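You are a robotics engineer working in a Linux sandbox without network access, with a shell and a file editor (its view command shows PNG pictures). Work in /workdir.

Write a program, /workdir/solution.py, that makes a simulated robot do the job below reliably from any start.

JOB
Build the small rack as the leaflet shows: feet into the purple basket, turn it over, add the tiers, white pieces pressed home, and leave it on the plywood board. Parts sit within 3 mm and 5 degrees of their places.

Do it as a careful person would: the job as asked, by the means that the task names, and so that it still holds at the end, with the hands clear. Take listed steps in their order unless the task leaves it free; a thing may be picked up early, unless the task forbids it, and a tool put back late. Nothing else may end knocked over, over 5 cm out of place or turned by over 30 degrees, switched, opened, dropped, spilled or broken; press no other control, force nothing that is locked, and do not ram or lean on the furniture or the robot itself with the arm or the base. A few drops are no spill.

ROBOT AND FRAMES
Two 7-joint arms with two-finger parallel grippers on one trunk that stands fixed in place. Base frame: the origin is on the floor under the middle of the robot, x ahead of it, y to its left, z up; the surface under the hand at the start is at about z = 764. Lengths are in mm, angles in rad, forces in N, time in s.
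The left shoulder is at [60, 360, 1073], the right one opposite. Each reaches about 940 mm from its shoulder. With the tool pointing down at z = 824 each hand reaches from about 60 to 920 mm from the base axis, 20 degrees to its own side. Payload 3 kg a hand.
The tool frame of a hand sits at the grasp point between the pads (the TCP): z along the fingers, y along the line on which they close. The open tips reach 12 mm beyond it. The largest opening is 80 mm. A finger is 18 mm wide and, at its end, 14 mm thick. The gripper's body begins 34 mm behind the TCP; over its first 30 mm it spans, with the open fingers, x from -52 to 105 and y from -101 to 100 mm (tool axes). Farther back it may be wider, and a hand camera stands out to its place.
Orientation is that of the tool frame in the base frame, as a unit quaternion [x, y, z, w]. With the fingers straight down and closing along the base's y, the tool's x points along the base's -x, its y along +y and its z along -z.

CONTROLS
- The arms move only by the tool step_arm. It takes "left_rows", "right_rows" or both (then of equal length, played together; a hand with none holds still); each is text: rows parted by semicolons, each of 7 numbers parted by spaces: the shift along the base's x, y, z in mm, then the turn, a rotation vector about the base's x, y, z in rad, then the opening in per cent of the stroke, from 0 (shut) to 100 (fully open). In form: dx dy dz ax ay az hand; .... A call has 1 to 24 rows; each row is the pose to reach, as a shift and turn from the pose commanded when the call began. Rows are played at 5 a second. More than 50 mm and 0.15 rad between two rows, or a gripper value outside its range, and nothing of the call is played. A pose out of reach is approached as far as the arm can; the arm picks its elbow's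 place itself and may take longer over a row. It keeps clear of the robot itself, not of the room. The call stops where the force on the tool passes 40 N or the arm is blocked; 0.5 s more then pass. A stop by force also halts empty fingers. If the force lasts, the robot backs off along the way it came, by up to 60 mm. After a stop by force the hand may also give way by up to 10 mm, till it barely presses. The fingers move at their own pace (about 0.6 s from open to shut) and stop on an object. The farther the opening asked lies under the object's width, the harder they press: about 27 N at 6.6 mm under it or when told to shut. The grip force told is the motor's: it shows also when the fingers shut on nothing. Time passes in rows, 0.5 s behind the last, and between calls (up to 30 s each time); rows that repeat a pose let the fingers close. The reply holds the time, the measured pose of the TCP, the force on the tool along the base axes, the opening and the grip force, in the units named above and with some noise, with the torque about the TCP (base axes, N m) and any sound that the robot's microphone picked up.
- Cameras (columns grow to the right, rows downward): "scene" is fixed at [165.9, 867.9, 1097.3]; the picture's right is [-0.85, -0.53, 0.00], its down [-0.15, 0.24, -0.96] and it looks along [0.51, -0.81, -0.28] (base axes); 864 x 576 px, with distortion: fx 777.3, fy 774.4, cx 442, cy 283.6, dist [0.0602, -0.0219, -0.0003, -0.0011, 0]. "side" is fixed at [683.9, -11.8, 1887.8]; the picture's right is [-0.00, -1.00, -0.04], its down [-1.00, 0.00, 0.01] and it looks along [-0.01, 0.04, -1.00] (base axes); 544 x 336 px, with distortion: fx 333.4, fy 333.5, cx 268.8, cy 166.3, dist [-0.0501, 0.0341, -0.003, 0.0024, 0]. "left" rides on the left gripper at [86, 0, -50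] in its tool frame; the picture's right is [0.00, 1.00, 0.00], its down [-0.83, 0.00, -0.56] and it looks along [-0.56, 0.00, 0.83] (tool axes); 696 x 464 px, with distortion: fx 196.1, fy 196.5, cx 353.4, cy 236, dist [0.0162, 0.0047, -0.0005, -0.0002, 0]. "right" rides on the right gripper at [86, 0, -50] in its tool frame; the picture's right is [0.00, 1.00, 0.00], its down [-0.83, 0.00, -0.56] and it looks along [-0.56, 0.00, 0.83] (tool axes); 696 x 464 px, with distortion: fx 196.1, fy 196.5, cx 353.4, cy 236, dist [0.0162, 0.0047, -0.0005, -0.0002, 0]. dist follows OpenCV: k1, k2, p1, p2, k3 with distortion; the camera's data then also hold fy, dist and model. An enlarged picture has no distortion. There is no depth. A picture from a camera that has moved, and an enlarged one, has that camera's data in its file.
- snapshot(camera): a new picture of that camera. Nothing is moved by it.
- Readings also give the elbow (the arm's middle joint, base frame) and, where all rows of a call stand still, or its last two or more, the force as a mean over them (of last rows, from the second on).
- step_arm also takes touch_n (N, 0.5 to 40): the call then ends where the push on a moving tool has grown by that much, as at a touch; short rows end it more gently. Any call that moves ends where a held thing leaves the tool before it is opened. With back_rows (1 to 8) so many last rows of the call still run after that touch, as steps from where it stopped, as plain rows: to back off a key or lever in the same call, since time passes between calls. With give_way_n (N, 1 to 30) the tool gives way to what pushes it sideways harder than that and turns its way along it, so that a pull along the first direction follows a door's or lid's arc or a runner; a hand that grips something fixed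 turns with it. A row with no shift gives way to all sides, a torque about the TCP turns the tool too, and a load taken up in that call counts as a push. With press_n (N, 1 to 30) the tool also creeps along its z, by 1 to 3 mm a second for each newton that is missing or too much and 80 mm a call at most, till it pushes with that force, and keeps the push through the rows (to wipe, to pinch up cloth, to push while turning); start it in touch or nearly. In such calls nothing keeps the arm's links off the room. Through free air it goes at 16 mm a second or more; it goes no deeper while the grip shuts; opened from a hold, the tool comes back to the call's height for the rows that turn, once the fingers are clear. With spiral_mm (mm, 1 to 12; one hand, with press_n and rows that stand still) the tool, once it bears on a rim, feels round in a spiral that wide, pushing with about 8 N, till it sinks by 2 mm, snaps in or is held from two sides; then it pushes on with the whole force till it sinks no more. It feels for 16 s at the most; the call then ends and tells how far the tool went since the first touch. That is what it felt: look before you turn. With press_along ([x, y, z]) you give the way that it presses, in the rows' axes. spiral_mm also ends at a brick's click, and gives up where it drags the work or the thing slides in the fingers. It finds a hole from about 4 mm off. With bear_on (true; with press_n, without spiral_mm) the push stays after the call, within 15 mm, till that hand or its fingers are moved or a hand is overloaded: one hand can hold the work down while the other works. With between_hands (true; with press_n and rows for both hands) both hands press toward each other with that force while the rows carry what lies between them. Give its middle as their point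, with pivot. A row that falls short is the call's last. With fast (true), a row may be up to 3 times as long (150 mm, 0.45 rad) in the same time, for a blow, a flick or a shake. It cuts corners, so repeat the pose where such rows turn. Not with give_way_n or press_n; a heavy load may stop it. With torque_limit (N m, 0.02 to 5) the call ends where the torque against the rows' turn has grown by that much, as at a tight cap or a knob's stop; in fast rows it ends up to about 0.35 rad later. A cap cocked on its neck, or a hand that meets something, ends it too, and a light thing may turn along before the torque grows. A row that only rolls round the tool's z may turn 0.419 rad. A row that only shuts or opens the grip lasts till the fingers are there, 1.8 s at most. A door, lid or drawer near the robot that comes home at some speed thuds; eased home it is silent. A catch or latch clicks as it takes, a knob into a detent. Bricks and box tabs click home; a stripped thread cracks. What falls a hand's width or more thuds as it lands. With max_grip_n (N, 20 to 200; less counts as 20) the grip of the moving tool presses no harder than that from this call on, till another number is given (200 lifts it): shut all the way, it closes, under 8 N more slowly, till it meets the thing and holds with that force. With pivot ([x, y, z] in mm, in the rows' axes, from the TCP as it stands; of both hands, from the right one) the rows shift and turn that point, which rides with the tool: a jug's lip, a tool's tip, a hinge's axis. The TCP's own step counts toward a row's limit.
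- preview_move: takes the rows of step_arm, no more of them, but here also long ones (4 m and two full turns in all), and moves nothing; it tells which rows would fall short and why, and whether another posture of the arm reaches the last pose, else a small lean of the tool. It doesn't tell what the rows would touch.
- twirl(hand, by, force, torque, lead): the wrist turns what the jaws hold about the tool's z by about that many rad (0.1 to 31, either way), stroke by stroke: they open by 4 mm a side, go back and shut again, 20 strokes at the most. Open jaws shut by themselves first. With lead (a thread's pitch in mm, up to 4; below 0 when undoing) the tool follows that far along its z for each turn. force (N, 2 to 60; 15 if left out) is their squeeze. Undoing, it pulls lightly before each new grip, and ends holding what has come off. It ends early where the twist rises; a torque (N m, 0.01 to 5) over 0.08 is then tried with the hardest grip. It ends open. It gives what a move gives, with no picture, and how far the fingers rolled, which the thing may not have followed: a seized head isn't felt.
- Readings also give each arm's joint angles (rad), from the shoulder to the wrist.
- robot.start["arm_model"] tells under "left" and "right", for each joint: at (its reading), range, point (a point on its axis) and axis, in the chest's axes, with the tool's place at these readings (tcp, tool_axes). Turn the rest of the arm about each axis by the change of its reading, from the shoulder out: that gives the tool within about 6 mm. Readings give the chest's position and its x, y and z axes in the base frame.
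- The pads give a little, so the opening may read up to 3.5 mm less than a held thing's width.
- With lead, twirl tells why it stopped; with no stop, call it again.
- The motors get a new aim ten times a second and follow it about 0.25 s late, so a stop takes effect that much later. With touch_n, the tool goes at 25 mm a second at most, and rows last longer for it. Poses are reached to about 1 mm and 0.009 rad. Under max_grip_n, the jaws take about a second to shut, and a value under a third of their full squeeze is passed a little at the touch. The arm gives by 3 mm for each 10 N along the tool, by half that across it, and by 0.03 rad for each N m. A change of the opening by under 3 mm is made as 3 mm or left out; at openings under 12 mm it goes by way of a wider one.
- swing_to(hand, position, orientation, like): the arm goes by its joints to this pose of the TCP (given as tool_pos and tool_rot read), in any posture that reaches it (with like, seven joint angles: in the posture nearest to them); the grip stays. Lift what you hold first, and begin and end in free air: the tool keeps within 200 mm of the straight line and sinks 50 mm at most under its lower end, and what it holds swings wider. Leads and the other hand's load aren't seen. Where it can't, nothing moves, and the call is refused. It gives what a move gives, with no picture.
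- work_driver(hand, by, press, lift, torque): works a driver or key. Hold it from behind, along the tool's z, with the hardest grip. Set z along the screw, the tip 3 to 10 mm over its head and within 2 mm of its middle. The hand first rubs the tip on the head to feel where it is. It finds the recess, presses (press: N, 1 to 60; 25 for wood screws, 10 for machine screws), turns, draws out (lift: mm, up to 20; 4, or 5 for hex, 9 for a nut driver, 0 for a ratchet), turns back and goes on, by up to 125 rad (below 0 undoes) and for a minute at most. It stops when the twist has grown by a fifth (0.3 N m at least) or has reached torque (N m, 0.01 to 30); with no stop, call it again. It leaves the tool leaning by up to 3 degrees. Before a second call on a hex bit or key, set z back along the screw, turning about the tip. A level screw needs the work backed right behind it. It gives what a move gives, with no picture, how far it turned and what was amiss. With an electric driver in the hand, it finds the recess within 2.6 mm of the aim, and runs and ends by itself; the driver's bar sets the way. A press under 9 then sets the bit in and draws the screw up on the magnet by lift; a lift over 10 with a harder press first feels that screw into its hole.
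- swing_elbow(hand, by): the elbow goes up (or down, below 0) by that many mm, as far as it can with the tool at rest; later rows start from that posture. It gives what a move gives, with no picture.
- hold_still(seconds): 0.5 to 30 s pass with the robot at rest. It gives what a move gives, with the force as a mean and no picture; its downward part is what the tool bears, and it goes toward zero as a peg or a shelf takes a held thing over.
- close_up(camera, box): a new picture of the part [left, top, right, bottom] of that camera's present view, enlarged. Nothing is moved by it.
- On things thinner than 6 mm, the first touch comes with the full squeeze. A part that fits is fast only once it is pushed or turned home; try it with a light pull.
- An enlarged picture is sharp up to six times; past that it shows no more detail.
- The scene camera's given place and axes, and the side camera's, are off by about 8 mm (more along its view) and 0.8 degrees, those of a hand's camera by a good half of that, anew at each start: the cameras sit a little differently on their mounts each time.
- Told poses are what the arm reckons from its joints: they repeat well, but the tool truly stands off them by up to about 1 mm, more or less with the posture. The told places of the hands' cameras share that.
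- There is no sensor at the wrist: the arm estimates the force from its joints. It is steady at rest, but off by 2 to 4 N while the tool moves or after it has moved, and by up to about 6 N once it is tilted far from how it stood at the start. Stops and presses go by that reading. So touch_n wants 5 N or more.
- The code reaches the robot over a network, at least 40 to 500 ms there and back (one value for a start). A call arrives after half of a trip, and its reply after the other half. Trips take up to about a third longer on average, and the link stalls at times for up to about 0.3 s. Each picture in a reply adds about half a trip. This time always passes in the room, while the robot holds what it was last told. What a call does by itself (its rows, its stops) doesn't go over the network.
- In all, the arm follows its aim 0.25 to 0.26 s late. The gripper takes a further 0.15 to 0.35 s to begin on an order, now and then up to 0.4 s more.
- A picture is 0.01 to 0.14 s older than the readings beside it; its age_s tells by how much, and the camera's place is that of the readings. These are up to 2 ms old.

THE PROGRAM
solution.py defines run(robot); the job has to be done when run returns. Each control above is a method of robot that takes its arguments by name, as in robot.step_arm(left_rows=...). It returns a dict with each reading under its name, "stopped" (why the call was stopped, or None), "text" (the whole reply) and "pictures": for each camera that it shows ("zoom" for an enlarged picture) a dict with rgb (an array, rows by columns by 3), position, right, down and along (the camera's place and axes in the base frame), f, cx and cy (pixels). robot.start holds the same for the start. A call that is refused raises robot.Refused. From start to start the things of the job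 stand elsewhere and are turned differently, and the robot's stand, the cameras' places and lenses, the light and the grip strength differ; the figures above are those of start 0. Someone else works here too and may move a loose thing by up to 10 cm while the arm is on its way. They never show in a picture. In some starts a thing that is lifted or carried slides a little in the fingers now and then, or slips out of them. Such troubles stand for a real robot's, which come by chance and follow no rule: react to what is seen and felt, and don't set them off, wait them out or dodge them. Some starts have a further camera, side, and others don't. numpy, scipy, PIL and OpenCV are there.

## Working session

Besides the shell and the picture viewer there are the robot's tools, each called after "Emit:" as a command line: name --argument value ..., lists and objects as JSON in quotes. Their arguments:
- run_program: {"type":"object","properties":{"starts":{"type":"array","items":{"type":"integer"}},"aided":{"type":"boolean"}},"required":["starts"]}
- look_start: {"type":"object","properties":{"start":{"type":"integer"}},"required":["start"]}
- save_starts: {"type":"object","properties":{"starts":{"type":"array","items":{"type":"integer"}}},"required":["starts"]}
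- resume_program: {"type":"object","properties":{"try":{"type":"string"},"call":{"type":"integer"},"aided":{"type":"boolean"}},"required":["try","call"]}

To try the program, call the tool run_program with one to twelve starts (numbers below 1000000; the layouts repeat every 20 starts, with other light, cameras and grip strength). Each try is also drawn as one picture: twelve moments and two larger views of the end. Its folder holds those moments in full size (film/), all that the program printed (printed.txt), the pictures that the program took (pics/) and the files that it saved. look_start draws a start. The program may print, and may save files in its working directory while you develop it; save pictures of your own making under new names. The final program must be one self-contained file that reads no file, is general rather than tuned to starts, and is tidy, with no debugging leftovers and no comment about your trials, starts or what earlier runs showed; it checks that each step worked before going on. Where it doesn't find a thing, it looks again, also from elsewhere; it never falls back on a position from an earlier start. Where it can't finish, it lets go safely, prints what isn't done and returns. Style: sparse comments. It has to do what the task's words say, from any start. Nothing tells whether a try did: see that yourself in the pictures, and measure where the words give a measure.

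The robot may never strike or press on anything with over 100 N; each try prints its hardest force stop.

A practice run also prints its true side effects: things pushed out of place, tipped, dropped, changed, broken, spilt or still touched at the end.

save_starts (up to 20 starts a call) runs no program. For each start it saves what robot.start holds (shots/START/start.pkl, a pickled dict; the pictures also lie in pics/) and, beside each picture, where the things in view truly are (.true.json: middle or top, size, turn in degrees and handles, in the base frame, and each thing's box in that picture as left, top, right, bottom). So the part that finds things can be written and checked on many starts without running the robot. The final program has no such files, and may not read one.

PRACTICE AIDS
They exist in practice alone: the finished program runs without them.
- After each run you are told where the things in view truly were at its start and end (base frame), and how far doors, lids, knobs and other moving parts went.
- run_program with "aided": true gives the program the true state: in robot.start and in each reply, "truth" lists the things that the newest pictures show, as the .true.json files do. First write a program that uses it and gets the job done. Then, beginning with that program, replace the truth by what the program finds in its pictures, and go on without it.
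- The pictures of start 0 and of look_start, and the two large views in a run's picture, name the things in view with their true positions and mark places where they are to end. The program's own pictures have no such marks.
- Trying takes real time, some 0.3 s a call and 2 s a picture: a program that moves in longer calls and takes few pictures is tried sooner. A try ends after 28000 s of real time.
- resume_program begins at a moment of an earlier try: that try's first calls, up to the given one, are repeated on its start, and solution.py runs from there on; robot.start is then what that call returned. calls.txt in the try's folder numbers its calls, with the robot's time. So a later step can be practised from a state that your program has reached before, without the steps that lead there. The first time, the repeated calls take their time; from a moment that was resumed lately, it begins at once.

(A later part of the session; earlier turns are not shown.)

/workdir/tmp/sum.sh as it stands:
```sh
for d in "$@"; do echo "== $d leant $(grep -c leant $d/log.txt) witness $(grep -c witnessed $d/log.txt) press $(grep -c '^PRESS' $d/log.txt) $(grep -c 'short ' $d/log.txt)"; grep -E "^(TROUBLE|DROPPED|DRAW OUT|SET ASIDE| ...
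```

Emit:
run_program --starts '[60,61,63,65,68,70]' --aided true

```text
start 60: the program ran to its end; ended at 573 s after 347 calls; force stops 0; side effects: none; picture: runs/026_start60/film.png
truly, at the start (base frame, mm): plywood board top [685.0, 60.0, 772.0], turned -90.0 degrees; purple basket middle [705.0, 60.0, 795.0], turned -90.0 degrees; small pink basket middle [597.0, 335.0, 795.0], turned -90.0 degrees; small blue basket middle [597.0, -215.0, 795.0], turned -90.0 degrees; small foot panel middle [765.0, 235.0, 801.0], turned -90.0 degrees; small foot panel middle [765.0, -115.0, 801.0], turned -90.0 degrees; small side panel middle [765.0, 355.0, 821.0], turned -90.0 degrees; small side panel middle [765.0, -235.0, 821.0], turned -90.0 degrees; small side panel middle [765.0, 415.0, 821.0], turned -90.0 degrees; small side panel middle [765.0, -295.0, 821.0], turned -90.0 degrees; arched handle middle [765.0, 295.0, 800.0], turned -90.0 degrees; arched handle middle [765.0, -175.0, 800.0], turned -90.0 degrees; rack parts board middle [685.0, 60.0, 774.0], turned -90.0 degrees; rack leaflet middle [993.0, 76.0, 897.0], turned -98.0 degrees
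truly, at the end (base frame, mm): plywood board top [685.0, 60.0, 772.0], turned -90.0 degrees; purple basket middle [610.0, 49.0, 821.0], turned -90.0 degrees; small pink basket middle [610.0, 49.0, 923.0], turned -90.0 degrees; small blue basket middle [610.0, 49.0, 1025.0], turned -90.0 degrees; small foot panel middle [610.0, 134.0, 800.0], turned -90.0 degrees; small foot panel middle [609.0, -36.0, 800.0], turned -90.0 degrees; small side panel middle [611.0, 134.0, 881.0], turned -90.0 degrees; small side panel middle [610.0, -36.0, 983.0], turned -90.0 degrees; small side panel middle [611.0, 134.0, 983.0], turned -90.0 degrees; small side panel middle [609.0, -36.0, 881.0], turned -90.0 degrees; arched handle middle [611.0, 134.0, 1064.0], turned -90.0 degrees; arched handle middle [610.0, -36.0, 1064.0], turned -90.0 degrees
truly, parts that move: right tool box catch turns from 0 (shut) to 100 (open) degrees: 0 at the start, 0 to 0 on the way, 0 at the end
The rack is built and stands on the board.

start 61: the program ran to its end; ended at 691 s after 353 calls; force stops 0; side effects: none; picture: runs/026_start61/film.png
truly, at the start (base frame, mm): plywood board top [585.0, 110.0, 772.0], turned -90.0 degrees; purple basket middle [605.0, 110.0, 795.0], turned -90.0 degrees; small pink basket middle [497.0, 385.0, 795.0], turned -90.0 degrees; small blue basket middle [497.0, -165.0, 795.0], turned -90.0 degrees; small foot panel middle [665.0, 285.0, 801.0], turned -90.0 degrees; small foot panel middle [665.0, -65.0, 801.0], turned -90.0 degrees; small side panel middle [665.0, 405.0, 821.0], turned -90.0 degrees; small side panel middle [665.0, -185.0, 821.0], turned -90.0 degrees; small side panel middle [665.0, 465.0, 821.0],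 turned -90.0 degrees; small side panel middle [665.0, -245.0, 821.0], turned -90.0 degrees; arched handle middle [665.0, 345.0, 800.0], turned -90.0 degrees; arched handle middle [665.0, -125.0, 800.0], turned -90.0 degrees; rack parts board middle [585.0, 110.0, 774.0], turned -90.0 degrees; rack leaflet middle [889.0, 122.0, 897.0], turned -90.0 degrees
truly, at the end (base frame, mm): plywood board top [585.0, 110.0, 772.0], turned -90.0 degrees; purple basket middle [501.0, 91.0, 821.0], turned -90.0 degrees; small pink basket middle [502.0, 91.0, 923.0], turned 89.0 degrees; small blue basket middle [502.0, 91.0, 1025.0], turned -91.0 degrees; small foot panel middle [502.0, 176.0, 800.0], turned -90.0 degrees; small foot panel middle [501.0, 6.0, 800.0], turned -90.0 degrees; small side panel middle [502.0, 176.0, 881.0], turned -90.0 degrees; small side panel middle [501.0, 6.0, 983.0], turned -91.0 degrees; small side panel middle [503.0, 176.0, 983.0], turned -91.0 degrees; small side panel middle [501.0, 6.0, 881.0], turned -90.0 degrees; arched handle middle [502.0, 176.0, 1064.0], turned -91.0 degrees; arched handle middle [501.0, 6.0, 1064.0], turned -91.0 degrees
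truly, parts that move: right tool box catch turns from 0 (shut) to 100 (open) degrees: 0 at the start, 0 to 0 on the way, 0 at the end
The rack is built and stands on the board.

start 63: the program ran to its end; ended at 563 s after 353 calls; force stops 0; side effects: none; picture: runs/026_start63/film.png
truly, at the start (base frame, mm): purple basket middle [655.0, 160.0, 795.0], turned -90.0 degrees; small pink basket middle [547.0, 435.0, 795.0], turned -90.0 degrees; small blue basket middle [547.0, -115.0, 795.0], turned -90.0 degrees; small foot panel middle [715.0, 335.0, 801.0], turned -90.0 degrees; small foot panel middle [715.0, -15.0, 801.0], turned -90.0 degrees; small side panel middle [715.0, 455.0, 821.0], turned -90.0 degrees; small side panel middle [715.0, -135.0, 821.0], turned -90.0 degrees; small side panel middle [715.0, 515.0, 821.0], turned -90.0 degrees; small side panel middle [715.0, -195.0, 821.0], turned -90.0 degrees; arched handle middle [715.0, 395.0, 800.0], turned -90.0 degrees; arched handle middle [715.0, -75.0, 800.0], turned -90.0 degrees; rack parts board middle [635.0, 160.0, 774.0], turned -90.0 degrees
truly, at the end (base frame, mm): plywood board top [635.0, 160.0, 772.0], turned -90.0 degrees; purple basket middle [551.0, 136.0, 821.0], turned -89.0 degrees; small pink basket middle [551.0, 135.0, 923.0], turned -89.0 degrees; small blue basket middle [551.0, 135.0, 1025.0], turned -89.0 degrees; small foot panel middle [549.0, 221.0, 800.0], turned -89.0 degrees; small foot panel middle [552.0, 51.0, 800.0], turned -89.0 degrees; small side panel middle [550.0, 221.0, 881.0], turned -89.0 degrees; small side panel middle [553.0, 50.0, 983.0], turned -89.0 degrees; small side panel middle [550.0, 220.0, 983.0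], turned -89.0 degrees; small side panel middle [552.0, 51.0, 881.0], turned -89.0 degrees; arched handle middle [550.0, 220.0, 1064.0], turned -89.0 degrees; arched handle middle [553.0, 51.0, 1064.0], turned -89.0 degrees
truly, parts that move: right tool box catch turns from 0 (shut) to 100 (open) degrees: 0 at the start, 0 to 0 on the way, 0 at the end
The rack is built and stands on the board.

start 65: the program ran to its end; ended at 2065 s after 853 calls; force stops 0; side effects: mr basket1 on the floor; picture: runs/026_start65/film.png
truly, at the start (base frame, mm): plywood board top [635.0, 160.0, 772.0], turned -90.0 degrees; purple basket middle [655.0, 160.0, 795.0], turned -90.0 degrees; small pink basket middle [547.0, 435.0, 795.0], turned -90.0 degrees; small blue basket middle [547.0, -115.0, 795.0], turned -90.0 degrees; small foot panel middle [715.0, 335.0, 801.0], turned -90.0 degrees; small foot panel middle [715.0, -15.0, 801.0], turned -90.0 degrees; small side panel middle [715.0, 455.0, 821.0], turned -90.0 degrees; small side panel middle [715.0, -135.0, 821.0], turned -90.0 degrees; small side panel middle [715.0, 515.0, 821.0], turned -90.0 degrees; small side panel middle [715.0, -195.0, 821.0], turned -90.0 degrees; arched handle middle [715.0, 395.0, 800.0], turned -90.0 degrees; arched handle middle [715.0, -75.0, 800.0], turned -90.0 degrees; rack parts board middle [635.0, 160.0, 774.0], turned -90.0 degrees; right tool box catch middle [838.0, -527.0, 896.0], turned to 0.0 degrees (shut 0.0, open 100.0)
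truly, at the end (base frame, mm): plywood board top [635.0, 160.0, 772.0], turned -90.0 degrees; purple basket middle [535.0, 145.0, 821.0], turned -87.0 degrees; small pink basket middle [-108.0, 453.0, 23.0], turned 69.0 degrees; small blue basket middle [547.0, -115.0, 795.0], turned -90.0 degrees; small foot panel middle [530.0, 230.0, 800.0], turned -87.0 degrees; small foot panel middle [539.0, 60.0, 800.0], turned -87.0 degrees; small side panel middle [715.0, 455.0, 821.0], turned -90.0 degrees; small side panel middle [715.0, -135.0, 821.0], turned -90.0 degrees; small side panel middle [530.0, 230.0, 881.0], turned -87.0 degrees; small side panel middle [539.0, 60.0, 881.0], turned -87.0 degrees; arched handle middle [715.0, 395.0, 800.0], turned -90.0 degrees; arched handle middle [715.0, -75.0, 800.0], turned -90.0 degrees
truly, parts that move: right tool box catch turns from 0 (shut) to 100 (open) degrees: 0 at the start, 0 to 0 on the way, 0 at the end
Trouble: the right hand holds nothing
Trouble: the left hand holds nothing
Trouble: no hand can get at the pink part
Trouble: no hand can get at the pink part
Trouble: no hand can get at the pink part
Trouble: no hand can get at the pink part
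Trouble: the pink part was not found again
Trouble: the pink part was not found again
Trouble: no hand can get at the pink part
Trouble: no hand can get at the pink part
Trouble: the pink part was not found again
Trouble: no hand can get at the pink part
Trouble: the pink part was not found again
Not done, still to be fitted: pink, side, side, blue, handle, handle

start 68: the program ran to its end; ended at 571 s after 337 calls; force stops 0; side effects: none; picture: runs/026_start68/film.png
truly, at the start (base frame, mm): plywood board top [585.0, 210.0, 772.0], turned -90.0 degrees; purple basket middle [605.0, 210.0, 795.0], turned -90.0 degrees; small pink basket middle [497.0, 485.0, 795.0], turned -90.0 degrees; small blue basket middle [497.0, -65.0, 795.0], turned -90.0 degrees; small foot panel middle [665.0, 385.0, 801.0], turned -90.0 degrees; small foot panel middle [665.0, 35.0, 801.0], turned -90.0 degrees; small side panel middle [665.0, 505.0, 821.0], turned -90.0 degrees; small side panel middle [665.0, -85.0, 821.0], turned -90.0 degrees; small side panel middle [665.0, 565.0, 821.0], turned -90.0 degrees; small side panel middle [665.0, -145.0, 821.0], turned -90.0 degrees; arched handle middle [665.0, 445.0, 800.0], turned -90.0 degrees; arched handle middle [665.0, -25.0, 800.0], turned -90.0 degrees; rack parts board middle [585.0, 210.0, 774.0], turned -90.0 degrees; right tool box catch middle [788.0, -477.0, 896.0], turned to 0.0 degrees (shut 0.0, open 100.0); rack leaflet middle [890.0, 308.0, 897.0], turned -86.0 degrees; yellow t-shirt middle [512.0, -600.0, 786.0], its own corners (two of the hem, then the upper outer ends) [[461.0, -623.0, 767.0], [516.0, -594.0, 766.0], [544.0, -662.0, 765.0], [468.0, -485.0, 765.0]], the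 middle of its top edge [557.0, -565.0, 766.0], 22% lying open
truly, at the end (base frame, mm): plywood board top [585.0, 210.0, 772.0], turned -90.0 degrees; purple basket middle [503.0, 180.0, 821.0], turned -91.0 degrees; small pink basket middle [504.0, 180.0, 923.0], turned 89.0 degrees; small blue basket middle [504.0, 180.0, 1025.0], turned -91.0 degrees; small foot panel middle [502.0, 95.0, 800.0], turned -91.0 degrees; small foot panel middle [505.0, 265.0, 800.0], turned -91.0 degrees; small side panel middle [502.0, 95.0, 881.0], turned -91.0 degrees; small side panel middle [505.0, 265.0, 983.0], turned -91.0 degrees; small side panel middle [505.0, 265.0, 881.0], turned -91.0 degrees; small side panel middle [502.0, 95.0, 983.0], turned -91.0 degrees; arched handle middle [505.0, 265.0, 1064.0], turned -91.0 degrees; arched handle middle [503.0, 95.0, 1064.0], turned -91.0 degrees
truly, parts that move: right tool box catch turns from 0 (shut) to 100 (open) degrees: 0 at the start, 0 to 0 on the way, 0 at the end
The rack is built and stands on the board.

start 70: the program ran to its end; ended at 665 s after 386 calls; force stops 0; side effects: none; picture: runs/026_start70/film.png
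truly, at the start (base frame, mm): plywood board top [735.0, 210.0, 772.0], turned -90.0 degrees; purple basket middle [755.0, 210.0, 795.0], turned -90.0 degrees; small pink basket middle [647.0, 485.0, 795.0], turned -90.0 degrees; small blue basket middle [647.0, -65.0, 795.0], turned -90.0 degrees; small foot panel middle [815.0, 385.0, 801.0], turned -90.0 degrees; small foot panel middle [815.0, 35.0, 801.0], turned -90.0 degrees; small side panel middle [815.0, 505.0, 821.0], turned -90.0 degrees; small side panel middle [815.0, -85.0, 821.0], turned -90.0 degrees; small side panel middle [815.0, 565.0, 821.0], turned -90.0 degrees; small side panel middle [815.0, -145.0, 821.0], turned -90.0 degrees; arched handle middle [815.0, 445.0, 800.0], turned -90.0 degrees; arched handle middle [815.0, -25.0, 800.0], turned -90.0 degrees; rack parts board middle [735.0, 210.0, 774.0], turned -90.0 degrees; right tool box catch middle [938.0, -477.0, 896.0], turned to 0.0 degrees (shut 0.0, open 100.0)
truly, at the end (base frame, mm): plywood board top [735.0, 210.0, 772.0], turned -90.0 degrees; purple basket middle [666.0, 192.0, 821.0], turned -89.0 degrees; small pink basket middle [666.0, 192.0, 923.0], turned -89.0 degrees; small blue basket middle [666.0, 193.0, 1025.0], turned -89.0 degrees; small foot panel middle [666.0, 107.0, 800.0], turned -89.0 degrees; small foot panel middle [665.0, 277.0, 800.0], turned -89.0 degrees; small side panel middle [665.0, 277.0, 881.0], turned -89.0 degrees; small side panel middle [667.0, 108.0, 984.0], turned -89.0 degrees; small side panel middle [665.0, 277.0, 983.0], turned -89.0 degrees; small side panel middle [667.0, 107.0, 881.0], turned -89.0 degrees; arched handle middle [665.0, 278.0, 1064.0], turned -89.0 degrees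; arched handle middle [667.0, 108.0, 1064.0], turned -89.0 degrees
truly, parts that move: right tool box catch turns from 0 (shut) to 100 (open) degrees: 0 at the start, 0 to 0 on the way, 0 at the end
Trouble: the left hand holds nothing
The rack is built and stands on the board.
```

```bash
cd /workdir; sh tmp/sum.sh runs/026_start6[0138] runs/026_start70; grep -v '^      #' runs/026_start65/log.txt | grep -v "push\|trials\|^choose\|^gap" | sed -n '/PICK .* purple/,$p' | cut -c1-150 | head -70; grep -B8 -A3 "TROUBLE the left hand holds" runs/026_start65/log.txt | cut -c1-200
```

```text
== runs/026_start60 leant 0 witness 0 press 0 0
== runs/026_start61 leant 0 witness 2 press 0 0
  witnessed [0.2 -2.4 0.9 | 0.1 -0.2 0.1] 0.69
  witnessed [0.4 0.1 -1.0 | -0.1 -0.1 -0.9] 0.76
== runs/026_start63 leant 0 witness 3 press 0 0
  witnessed [0.4 1.0 -1.1 | -0.3 -0.0 2.7] 0.83
  witnessed [0.4 2.0 -1.2 | 0.2 -0.1 3.3] 0.75
  witnessed [0.5 0.2 -1.5 | 0.9 -0.8 -2.4] 0.46
== runs/026_start68 leant 0 witness 0 press 0 0
== runs/026_start70 leant 0 witness 2 press 0 2
  witnessed [0.2 -0.3 3.1 | -0.0 0.0 -0.4] 0.86
TROUBLE the left hand holds nothing
DROPPED blue [667.1 -3.2 1124.2 | 90.1 -0.0 0.2]
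  witnessed [-0.2 0.7 0.6 | 0.3 0.8 0.8] 0.81
PICK left purple [656.7 245.6 833.0 | 1.2 0.0 0.1] [85.0 -0.0 -61.0 | -90.0 0.0 0.0] (6, 0.0, False) 30 26.44 190.1
confirm purple [658.5 160.5 771.7 | 91.3 -0.0 -179.9] 0.9 v037_left
HAND OVER left purple [633.5 71.0 958.3 | 172.9 11.8 -81.9] [663.7 26.0 1059.1 | 138.4 -75.5 132.8] [0.0 55.5 -8.0 | -180.0 0.0 -171.0] 205.2
held purple [-0.5 -2.7 0.7 | -0.5 0.1 -4.7] [0.91] v038_right
held purple [-0.5 0.6 0.3 | 0.0 -0.1 0.5] [0.92] v039_right
TROUBLE the right hand holds nothing
DROPPED purple [549.0 140.2 900.3 | 90.0 0.0 -0.1]
review pink [547.4 435.5 817.6 | 89.9 0.2 -0.1] 0.94
review blue [547.2 -114.7 818.1 | 90.0 0.1 -0.2] 0.96
spot purple [(0.52, '[533.9 144.1 829.7 | 90.9 -1.1 -0.6]'), (0.19, '[554.0 94.1 767.1 | 0.8 -0.9 -179.8]')]
sight purple [532.4 144.5 843.3 | 93.0 0.1 0.1] 0.94 v040_left
spot purple [(0.34, '[533.1 130.3 828.1 | 93.3 -0.7 -1.0]'), (0.09, '[555.9 203.7 768.4 | 0.7 -0.8 -179.7]')]
sight purple [532.3 144.8 843.8 | 93.1 0.0 0.2] 0.96 v044_left
PICK left side [714.9 515.3 852.2 | 0.1 0.0 -0.3] [0.0 0.0 68.5 | 0.0 0.0 180.0] (6, 0.0, True) 30 29.91 298.2
confirm side [715.1 515.3 783.9 | -179.9 -0.1 -0.0] 0.87 v048_left
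SEAT left side [527.5 229.7 912.0 | 3.2 -0.1 -0.2] 399.21 326.6
held side [0.3 0.4 0.1 | -0.2 -0.0 0.4] [0.94] v049_left
confirm purple [532.3 144.6 843.6 | 93.0 0.2 0.2] 0.95 v049_left
held side [0.2 0.1 -0.3 | -0.0 -0.0 0.0] [0.93] v050_left
confirm purple [532.2 144.8 843.6 | 93.0 0.4 0.2] 0.96 v050_left
misfit side [-0.1 -0.0 0.5 | 0.1 -0.2 0.2] 0.9 0.95 [534.0 145.2 843.7 | 93.0 0.1 0.2] v051_left
PICK right side [716.1 -195.8 852.7 | 0.0 -0.1 -0.4] [0.0 0.0 68.5 | 180.0 0.0 180.0] (6, 0.0, True) 30 30.12 359.2
confirm side [716.2 -195.6 784.2 | -0.0 0.1 -0.1] 0.88 v053_right
SEAT right side [538.9 61.3 912.5 | 2.9 0.2 0.3] 551.64 377.9
held side [-0.1 0.2 -0.0 | 0.4 -0.1 0.3] [0.94] v054_right
confirm purple [535.2 144.0 844.3 | 93.1 0.1 0.2] 0.92 v054_right
held side [0.4 0.5 -0.3 | -0.2 0.0 -0.0] [0.89] v055_right
confirm purple [535.1 144.3 844.3 | 93.1 0.0 0.2] 0.92 v055_right
misfit side [0.3 -0.1 -0.2 | 0.0 -0.2 0.1] 0.87 0.93 [534.6 145.5 843.8 | 93.0 0.0 0.2] v056_left
PICK left pink [491.9 435.5 809.5 | -90.1 -0.2 9.1] [0.0 55.5 -8.0 | 0.0 0.0 171.0] (16, 0.0, True) 40 30.75 412.6
confirm pink [547.5 435.1 817.9 | 90.0 -0.1 0.1] 0.94 v058_left
SEAT left pink [480.1 142.9 938.0 | -87.4 0.3 8.8] 363.52 426.8
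TROUBLE the left hand holds nothing
DROPPED pink [560.6 362.2 994.4 | 90.8 0.0 0.4]
review purple [534.8 145.4 843.8 | 93.1 -0.0 0.2] 0.87
review blue [546.9 -114.3 818.2 | 89.7 0.1 -0.2] 0.98
spot pink []
sight pink [478.0 621.5 1114.6 | -175.7 -43.6 -176.3] 0.54 v059_left
spot pink []
sight pink [511.1 642.7 1147.0 | -164.0 -45.4 -3.6] 0.19 v063_left
review purple [534.8 145.3 843.9 | 93.1 0.1 0.2] 0.89
review blue [546.9 -114.3 818.2 | 89.7 0.1 -0.2] 0.0
spot pink []
sight pink [773.0 720.6 1063.2 | 171.0 79.7 140.4] 0.49 v067_left
spot pink []
sight pink [876.3 825.2 1136.4 | -174.6 -33.6 1.8] 0.72 v071_left
TROUBLE no hand can get at the pink part
review purple [534.4 145.2 843.9 | 93.2 0.1 0.2] 0.28
review blue [546.9 -114.3 818.2 | 89.7 0.1 -0.2] 0.0
spot pink [(0.22, '[772.3 1065.0 823.6 | 86.7 0.1 -1.5]'), (0.22, '[798.5 1067.5 755.2 | 90.4 -0.5 178.5]')]
sight pink [1061.1 932.1 952.1 | 32.5 32.7 12.8] 0.59 v075_left
spot pink [(0.27, '[1198.0 996.2 816.5 | 68.3 1.1 1.1]')]
sight pink [1119.0 1040.2 910.2 | -58.0 6.7 148.8] 0.57 v079_left
review purple [535.1 145.2 843.8 | 93.1 0.1 0.2] 0.9
review blue [546.9 -114.3 818.2 | 89.7 0.1 -0.2] 0.0
spot pink []
sight pink [706.3 720.6 997.7 | -147.4 -21.4 168.6] 0.54 v083_left
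spot pink []
sight pink [854.8 807.6 1121.1 | -115.0 56.0 132.4] 0.54 v087_left
review purple [534.8 145.2 843.8 | 93.0 0.0 0.1] 0.9
review blue [547.4 -114.7 818.1 | 90.0 0.0 -0.1] 0.94
spot pink []
sight pink [416.8 192.1 1142.9 | 71.0 30.4 -97.7] 0.45 v091_left
spot pink []
sight pink [862.8 826.5 1101.4 | -166.0 -41.3 -178.3] 0.57 v095_left
review purple [535.9 144.2 843.8 | 93.0 0.0 0.2] 0.9
review blue [548.3 -115.9 818.3 | 89.9 0.2 -0.1] 0.93
spot pink []
sight pink [489.4 109.0 1061.6 | -160.1 -33.5 164.8] 0.6 v099_right
spot pink []
confirm pink [547.5 435.1 817.9 | 90.0 -0.1 0.1] 0.94 v058_left
      #197 t421 l p[488. 435. 833.] e[-0.2  0.3 -0.5] a[ 0.2  0.  -0.5] F[-0.  0.  1.] gap40.0 st320 w[  -3.   31. -103.] q[   3.   10.  -10.  154.   18.    8. -114.] 
      #198 t423 l p[492. 435. 810.] e[ 0.4  0.3 -0.5] a[ 0.2  0.  -0.5] F[ 0. -1.  1.] gap40.0 st329 w[  -3.   31. -103.] q[  -1.   15.   -4.  153.   22.    4. -118.] 
      #199 t425 l p[492. 435. 810.] e[ 0.5  0.3 -0. ] a[ 0.3 -0.  -0.5] F[ 0. -1.  1.] gap9.0 st328 w[  -3.   31. -103.] q[  -2.   15.   -4.  153.   23.    4. -118.] 
gap 9.0
      #200 t427 l p[493. 436. 825.] e[ 0.6  0.4 -0.7] a[ 0.3  0.2 -0.5] F[-2. -1.  0.] gap9.0 st326 w[  -2.   31. -103.] q[   1.   12.   -8.  153.   19.    7. -115.] 
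SEAT left pink [480.1 142.9 938.0 | -87.4 0.3 8.8] 363.52 426.8
      #201 t429 l p[506. 362. 986.] e[-39.4 216.  -36.5] a[ 0.   0.2 -2.2] F[-1. -1.  0.] gap0.0 st344 w[  1.  35. -89.] q[ 10. -14. -10. 150.  -5.  35. -86.] EXTRA ['stopped in row 5 (left hand): the
TROUBLE the left hand holds nothing
DROPPED pink [560.6 362.2 994.4 | 90.8 0.0 0.4]
      #203 t433 l p[506. 362. 987.] e[0.  0.1 0. ] a[0. 0. 0.] F[-1. -2.  0.] gap0.0 st344 w[  0.  35. -89.] q[ 10. -14. -10. 151.  -5.  35. -87.] 
      #204 t434 l p[ 499.  361. 1032.] e[-0.2 -0.4  0.3] a[0. 0. 0.] F[-1.  1.  0.] gap0.0 st354 w[  0.  43. -89.] q[  9. -20. -10. 149.  -5.  43. -86.] 
```

View /workdir/runs/026_start65/film.png

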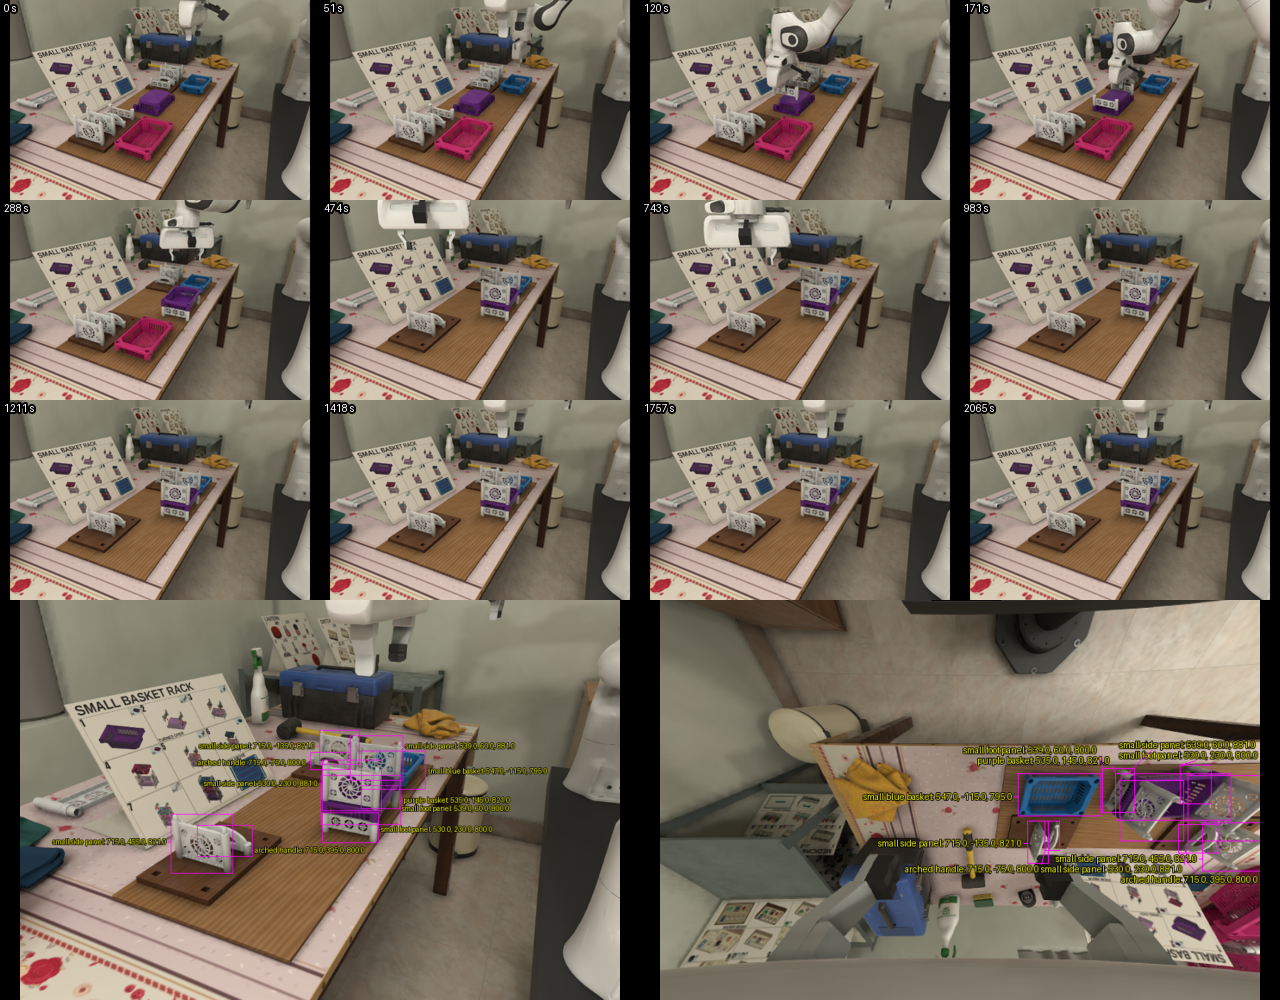

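```bash
cd /workdir; cat > tmp/drops.py <<'E'
import glob,re
for f in sorted(glob.glob('runs/*/log.txt')):
    L=open(f).read().split('\n')
    if any(l.startswith('INJECT') for l in L): continue
    for i,l in enumerate(L):
        if l.startswith('DROPPED'):
            pick=[x for x in L[:i] if x.startswith(('PICK','HAND OVER'))][-1:]
            tr=[x for x in L[:i] if x.startswith('      #')][-1]
            s=[x for x in L[i:i+90] if x.startswith('sight')][:2]
            print(f[5:-8],l[8:60],'\n    ',pick[0][:100] if pick else '','\n    ',re.sub(r' e\[.*gap',' gap',tr)[6:50],re.sub(r'.*EXTRA','',tr)[:150] if 'EXTRA' in tr else '','\n     ->',s[-1][:70] if s else '')
E
python tmp/drops.py; grep "#201" runs/026_start65/log.txt | sed 's/.*EXTRA//'; grep -E "^ *(#|  short)" runs/026_start70/log.txt | grep -B2 -A2 "  short" | cut -c1-330
```

```text
012_start34 blue [498.8 -102.1 930.9 | 90.0 -0.2 0.5] heard: sna 
     PICK right blue [441.1 -114.9 810.1 | 90.0 -0.1 -9.0] 345.92 403.2 
     #239 t421 l p[ 380.  529. 1172.] gap24.2 st4  
     -> 
013_start1 foot [604.7 195.3 837.8 | -0.2 -0.0 -0.2] 28 
     PICK left foot [664.7 285.2 818.3 | 0.1 -0.1 0.1] 523.3 68.6 
     #56 t100 l p[665. 285. 834.] gap5.3 st524 q[  
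     -> 
013_start1 foot [605.0 25.3 845.8 | -0.1 -0.2 -0.3] 33 
     PICK right foot [665.1 -64.5 817.8 | 0.1 0.1 -0.0] 587.76 115.5 
     #73 t130 r p[666. -66. 834.] gap5.0 st586 q[  
     -> 
013_start1 side [633.7 325.3 893.0 | 0.0 -0.0 0.0] 38 
     PICK left side [664.5 464.8 852.5 | 0.1 0.1 -0.0] 526.18 143.2 
     #90 t158 l p[665. 465. 868.] gap5.3 st527 q[  
     -> 
013_start1 side [638.1 -122.6 892.3 | -0.0 0.1 -0.1] 43 
     PICK right side [665.8 -244.8 851.9 | 0.0 0.0 -0.1] 529.02 173.2 
     #107 t188 r p[ 666. -244.  869.] gap5.3 st52  
     -> 
013_start1 handle [640.8 285.8 856.3 | -0.0 0.1 -0.1] 50 
     PICK left handle [664.8 345.1 823.4 | 0.1 -0.1 0.2] 518.51 219.1 
     #133 t233 l p[665. 345. 839.] gap5.3 st518 q  ['stops so far: 1, the hardest at 40 N'] 
     -> 
013_start13 foot [655.4 195.7 845.0 | 0.1 0.2 0.1] 28 
     PICK left foot [715.5 286.1 817.4 | 0.1 0.0 0.1] 573.84 70.7 
     #56 t104 l p[715. 287. 834.] gap4.8 st573 q[  
     -> 
013_start13 foot [655.4 25.7 838.6 | -0.1 0.0 -0.2] 33 
     PICK right foot [716.4 -64.5 817.1 | 0.0 0.1 -0.2] 634.12 117.9 
     #73 t133 r p[716. -65. 834.] gap4.8 st632 q[  
     -> 
013_start13 side [656.0 195.8 893.3 | 0.4 0.0 -0.0] 38 
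     PICK left side [714.4 466.2 852.0 | 0.2 0.0 -0.1] 575.34 146.2 
     #90 t162 l p[716. 466. 868.] gap5.1 st578 q[  
     -> 
013_start13 side [705.7 -152.2 855.0 | -0.0 0.2 -0.2] 43 
     PICK right side [715.1 -185.0 853.3 | 0.1 -0.0 -0.1] 590.07 175.8 
     #107 t190 r p[ 715. -185.  870.] gap5.1 st59  
     -> 
013_start13 side [656.3 195.9 893.8 | 0.3 -0.2 0.1] 48 
     PICK left side [714.7 406.2 851.9 | -0.0 -0.1 -0.2] 568.22 203.3 
     #124 t218 l p[715. 406. 868.] gap5.1 st570 q  
     -> 
013_start13 handle [655.3 195.0 923.1 | 0.5 -0.0 -0.4] 54 
     PICK left handle [715.2 346.2 822.1 | 0.2 0.2 0.2] 569.66 239.3 
     #145 t254 l p[715. 346. 840.] gap5.1 st570 q  
     -> 
013_start13 handle [678.9 -35.7 878.2 | -0.6 0.2 -1.1] 59 
     PICK right handle [716.3 -124.8 821.9 | -0.2 0.2 -0.9] 612.61 267.8 
     #162 t283 r p[ 715. -124.  841.] gap5.1 st61  
     -> 
013_start2 foot [666.8 314.1 846.6 | 0.2 -0.0 -0.1] 28 
     PICK left foot [714.7 385.4 818.9 | 0.1 -0.0 -0.1] 569.12 78.7 
     #56 t114 l p[713. 386. 834.] gap4.9 st566 q[  
     -> 
013_start2 foot [698.3 58.4 822.3 | 0.1 0.0 -0.3] 33 
     PICK left foot [715.1 35.6 818.4 | -0.0 0.1 -0.1] 645.05 128.6 
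     #71 t140 l p[715.  35. 834.] gap4.9 st645 q[  
     -> 
013_start2 side [700.2 499.3 893.7 | -179.9 -0.2 0.1] 38 
     PICK left side [714.4 565.2 852.2 | 0.2 0.0 -0.2] 598.3 153.8 
     #86 t165 l p[715. 565. 869.] gap5.1 st599 q[  
     -> 
013_start2 side [654.4 124.5 894.0 | -0.0 0.3 -0.4] 43 
     PICK right side [714.6 -84.5 852.8 | -0.0 -0.1 0.0] 622.1 179.9 
     #103 t196 r p[715. -84. 868.] gap5.1 st622 q  
     -> 
013_start2 side [684.6 402.8 871.1 | 0.2 0.2 0.0] 48 
     PICK left side [714.3 505.2 852.6 | 0.0 -0.0 -0.1] 582.36 210.7 
     #120 t228 l p[715. 505. 869.] gap5.1 st583 q  
     -> 
013_start2 side [700.3 -80.5 841.4 | 0.0 -0.0 -0.1] 53 
     PICK right side [714.6 -144.5 852.8 | -0.1 -0.1 -0.3] 601.15 242.1 
     #137 t258 r p[ 715. -145.  869.] gap5.1 st60  
     -> 
013_start2 handle [679.3 65.0 878.6 | -0.0 0.2 0.4] 59 
     PICK right handle [715.1 -24.9 823.1 | -0.2 0.1 0.3] 649.2 281.0 
     #158 t298 r p[715. -25. 840.] gap5.4 st647 q  
     -> 
024_start40 blue [631.5 -85.2 1096.7 | 89.5 0.3 0.4] 
     PICK right blue [542.0 -215.1 809.8 | 90.1 0.0 -9.1] [0.0 55.5 -8.0 | -180.0 0.0 -171.0] (16, 0.0, T 
     #298 t563 r p[ 576.  -85. 1089.] gap0.0 st51  ['heard: thud', 'stopped in row 9 (right hand): the held thing left the tool; the commanded pose is now the measured one'] 
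     -> sight blue [593.7 -151.8 819.0 | 86.9 -0.0 0.0] 0.89 v080_right
024_start50 side [780.2 -42.0 864.0 | 0.1 0.1 -0.1] 
     PICK right side [816.7 -85.1 854.4 | 0.1 -20.9 0.0] [0.5 0.0 70.7 | 180.0 21.0 180.0] (6, 12.6, True 
     #261 t478 r p[781. -41. 934.] gap0.0 st640 w  ['stopped in row 4 (right hand): the held thing left the tool; the commanded pose is now the measured one'] 
     -> sight side [796.0 -80.5 795.2 | -6.1 0.1 -56.9] 0.77 v073_right
026_start65 purple [549.0 140.2 900.3 | 90.0 0.0 -0.1] 
     HAND OVER left purple [633.5 71.0 958.3 | 172.9 11.8 -81.9] [663.7 26.0 1059.1 | 138.4 -75.5 132.8]  
     #121 t243 r p[494. 140. 892.] gap0.0 st553 w  ['stopped in row 12 (right hand): the held thing left the tool; the commanded pose is now the measured one'] 
     -> sight purple [532.3 144.8 843.8 | 93.1 0.0 0.2] 0.96 v044_left
026_start65 pink [560.6 362.2 994.4 | 90.8 0.0 0.4] 
     PICK left pink [491.9 435.5 809.5 | -90.1 -0.2 9.1] [0.0 55.5 -8.0 | 0.0 0.0 171.0] (16, 0.0, True)  
     #201 t429 l p[506. 362. 986.] gap0.0 st344 w  ['stopped in row 5 (left hand): the held thing left the tool; the commanded pose is now the measured one'] 
     -> sight pink [511.1 642.7 1147.0 | -164.0 -45.4 -3.6] 0.19 v063_left
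026_start70 blue [667.1 -3.2 1124.2 | 90.1 -0.0 0.2] 
     PICK left blue [593.0 -64.8 810.6 | -90.1 -0.3 9.1] [0.0 55.5 -8.0 | 0.0 0.0 171.0] (16, 0.0, True)  
     #273 t461 l p[ 611.   -2. 1117.] gap0.0 st59  ['heard: thud', 'stopped in row 8 (left hand): the held thing left the tool; the commanded pose is now the measured one'] 
     -> sight blue [618.2 -13.9 819.3 | 92.8 -0.2 -0.1] 0.91 v073_right
 ['stopped in row 5 (left hand): the held thing left the tool; the commanded pose is now the measured one']
      #119 t198 l p[ 380.  554. 1172.] e[-0.1  0.   0.1] a[ 0.1 -0.6  0. ] F[-1. -0.  0.] gap22.1 st417 w[ -0.  77. -31.] q[-77. -43.  34. 135.  23.  83. -54.] 
      #121 t204 r p[708. 113. 998.] e[ 21.8 -17.6  24.6] a[ 19.5  16.  -18. ] F[0. 2. 2.] gap9.0 st719 w[25. 85. 45.] q[25. 65. 16. 30. 11. 85. 49.] EXTRA ['right hand out of reach, approached as far as the arm can: row 11 (row 11: the arm is stretched; short by 9.0 mm and 0.14 rad)']
  short right
      #123 t207 r p[686. 130. 974.] e[-0.2 -0.4  0.3] a[-0.2  0.1  0.1] F[ 0. -0.  1.] gap9.0 st716 w[-0. 82. 38.] q[ 34.  61.  11.  38. -10.  82.  41.] 
      #124 t210 r p[605. 189. 892.] e[-0.3  0.1 -0.1] a[-0.   0.1 -0.1] F[1. 2. 1.] gap9.0 st664 w[ -8.  53. -38.] q[ 32.  52.  21.  71. -28.  56. -30.] 
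```

```bash
cd /workdir; ls; ls dev; wc -l dev/*.py; ls runs | tail -20
```

```text
__pycache__
dev
dev_v1
final.py
mk.sh
mont.py
pics
runs
shots
show.sh
solution.py
start0
tmp
a_geom.py
b_models.py
b_shapes.py
c2_find.py
c3_fallen.py
c_vision.py
d_arms.py
dbg.py
dry.py
e_room.py
ed.py
f_bench.py
g_handle.py
h_build.py
inject.py
load.py
mock.py
old
resume.py
sheet.py
x.py
   118 dev/a_geom.py
   176 dev/b_models.py
   103 dev/b_shapes.py
   131 dev/c2_find.py
   108 dev/c3_fallen.py
   240 dev/c_vision.py
   174 dev/d_arms.py
    41 dev/dbg.py
    40 dev/dry.py
    77 dev/e_room.py
     2 dev/ed.py
   353 dev/f_bench.py
   298 dev/g_handle.py
   265 dev/h_build.py
    31 dev/inject.py
    26 dev/load.py
    19 dev/mock.py
    25 dev/resume.py
     7 dev/sheet.py
     8 dev/x.py
  2242 total
019_start1
020_start1
021_start1
022_start1
023_start13
024_start40
024_start50
024_start51
024_start53
025_start42
025_start44
025_start47
025_start50
025_start56
026_start60
026_start61
026_start63
026_start65
026_start68
026_start70
```

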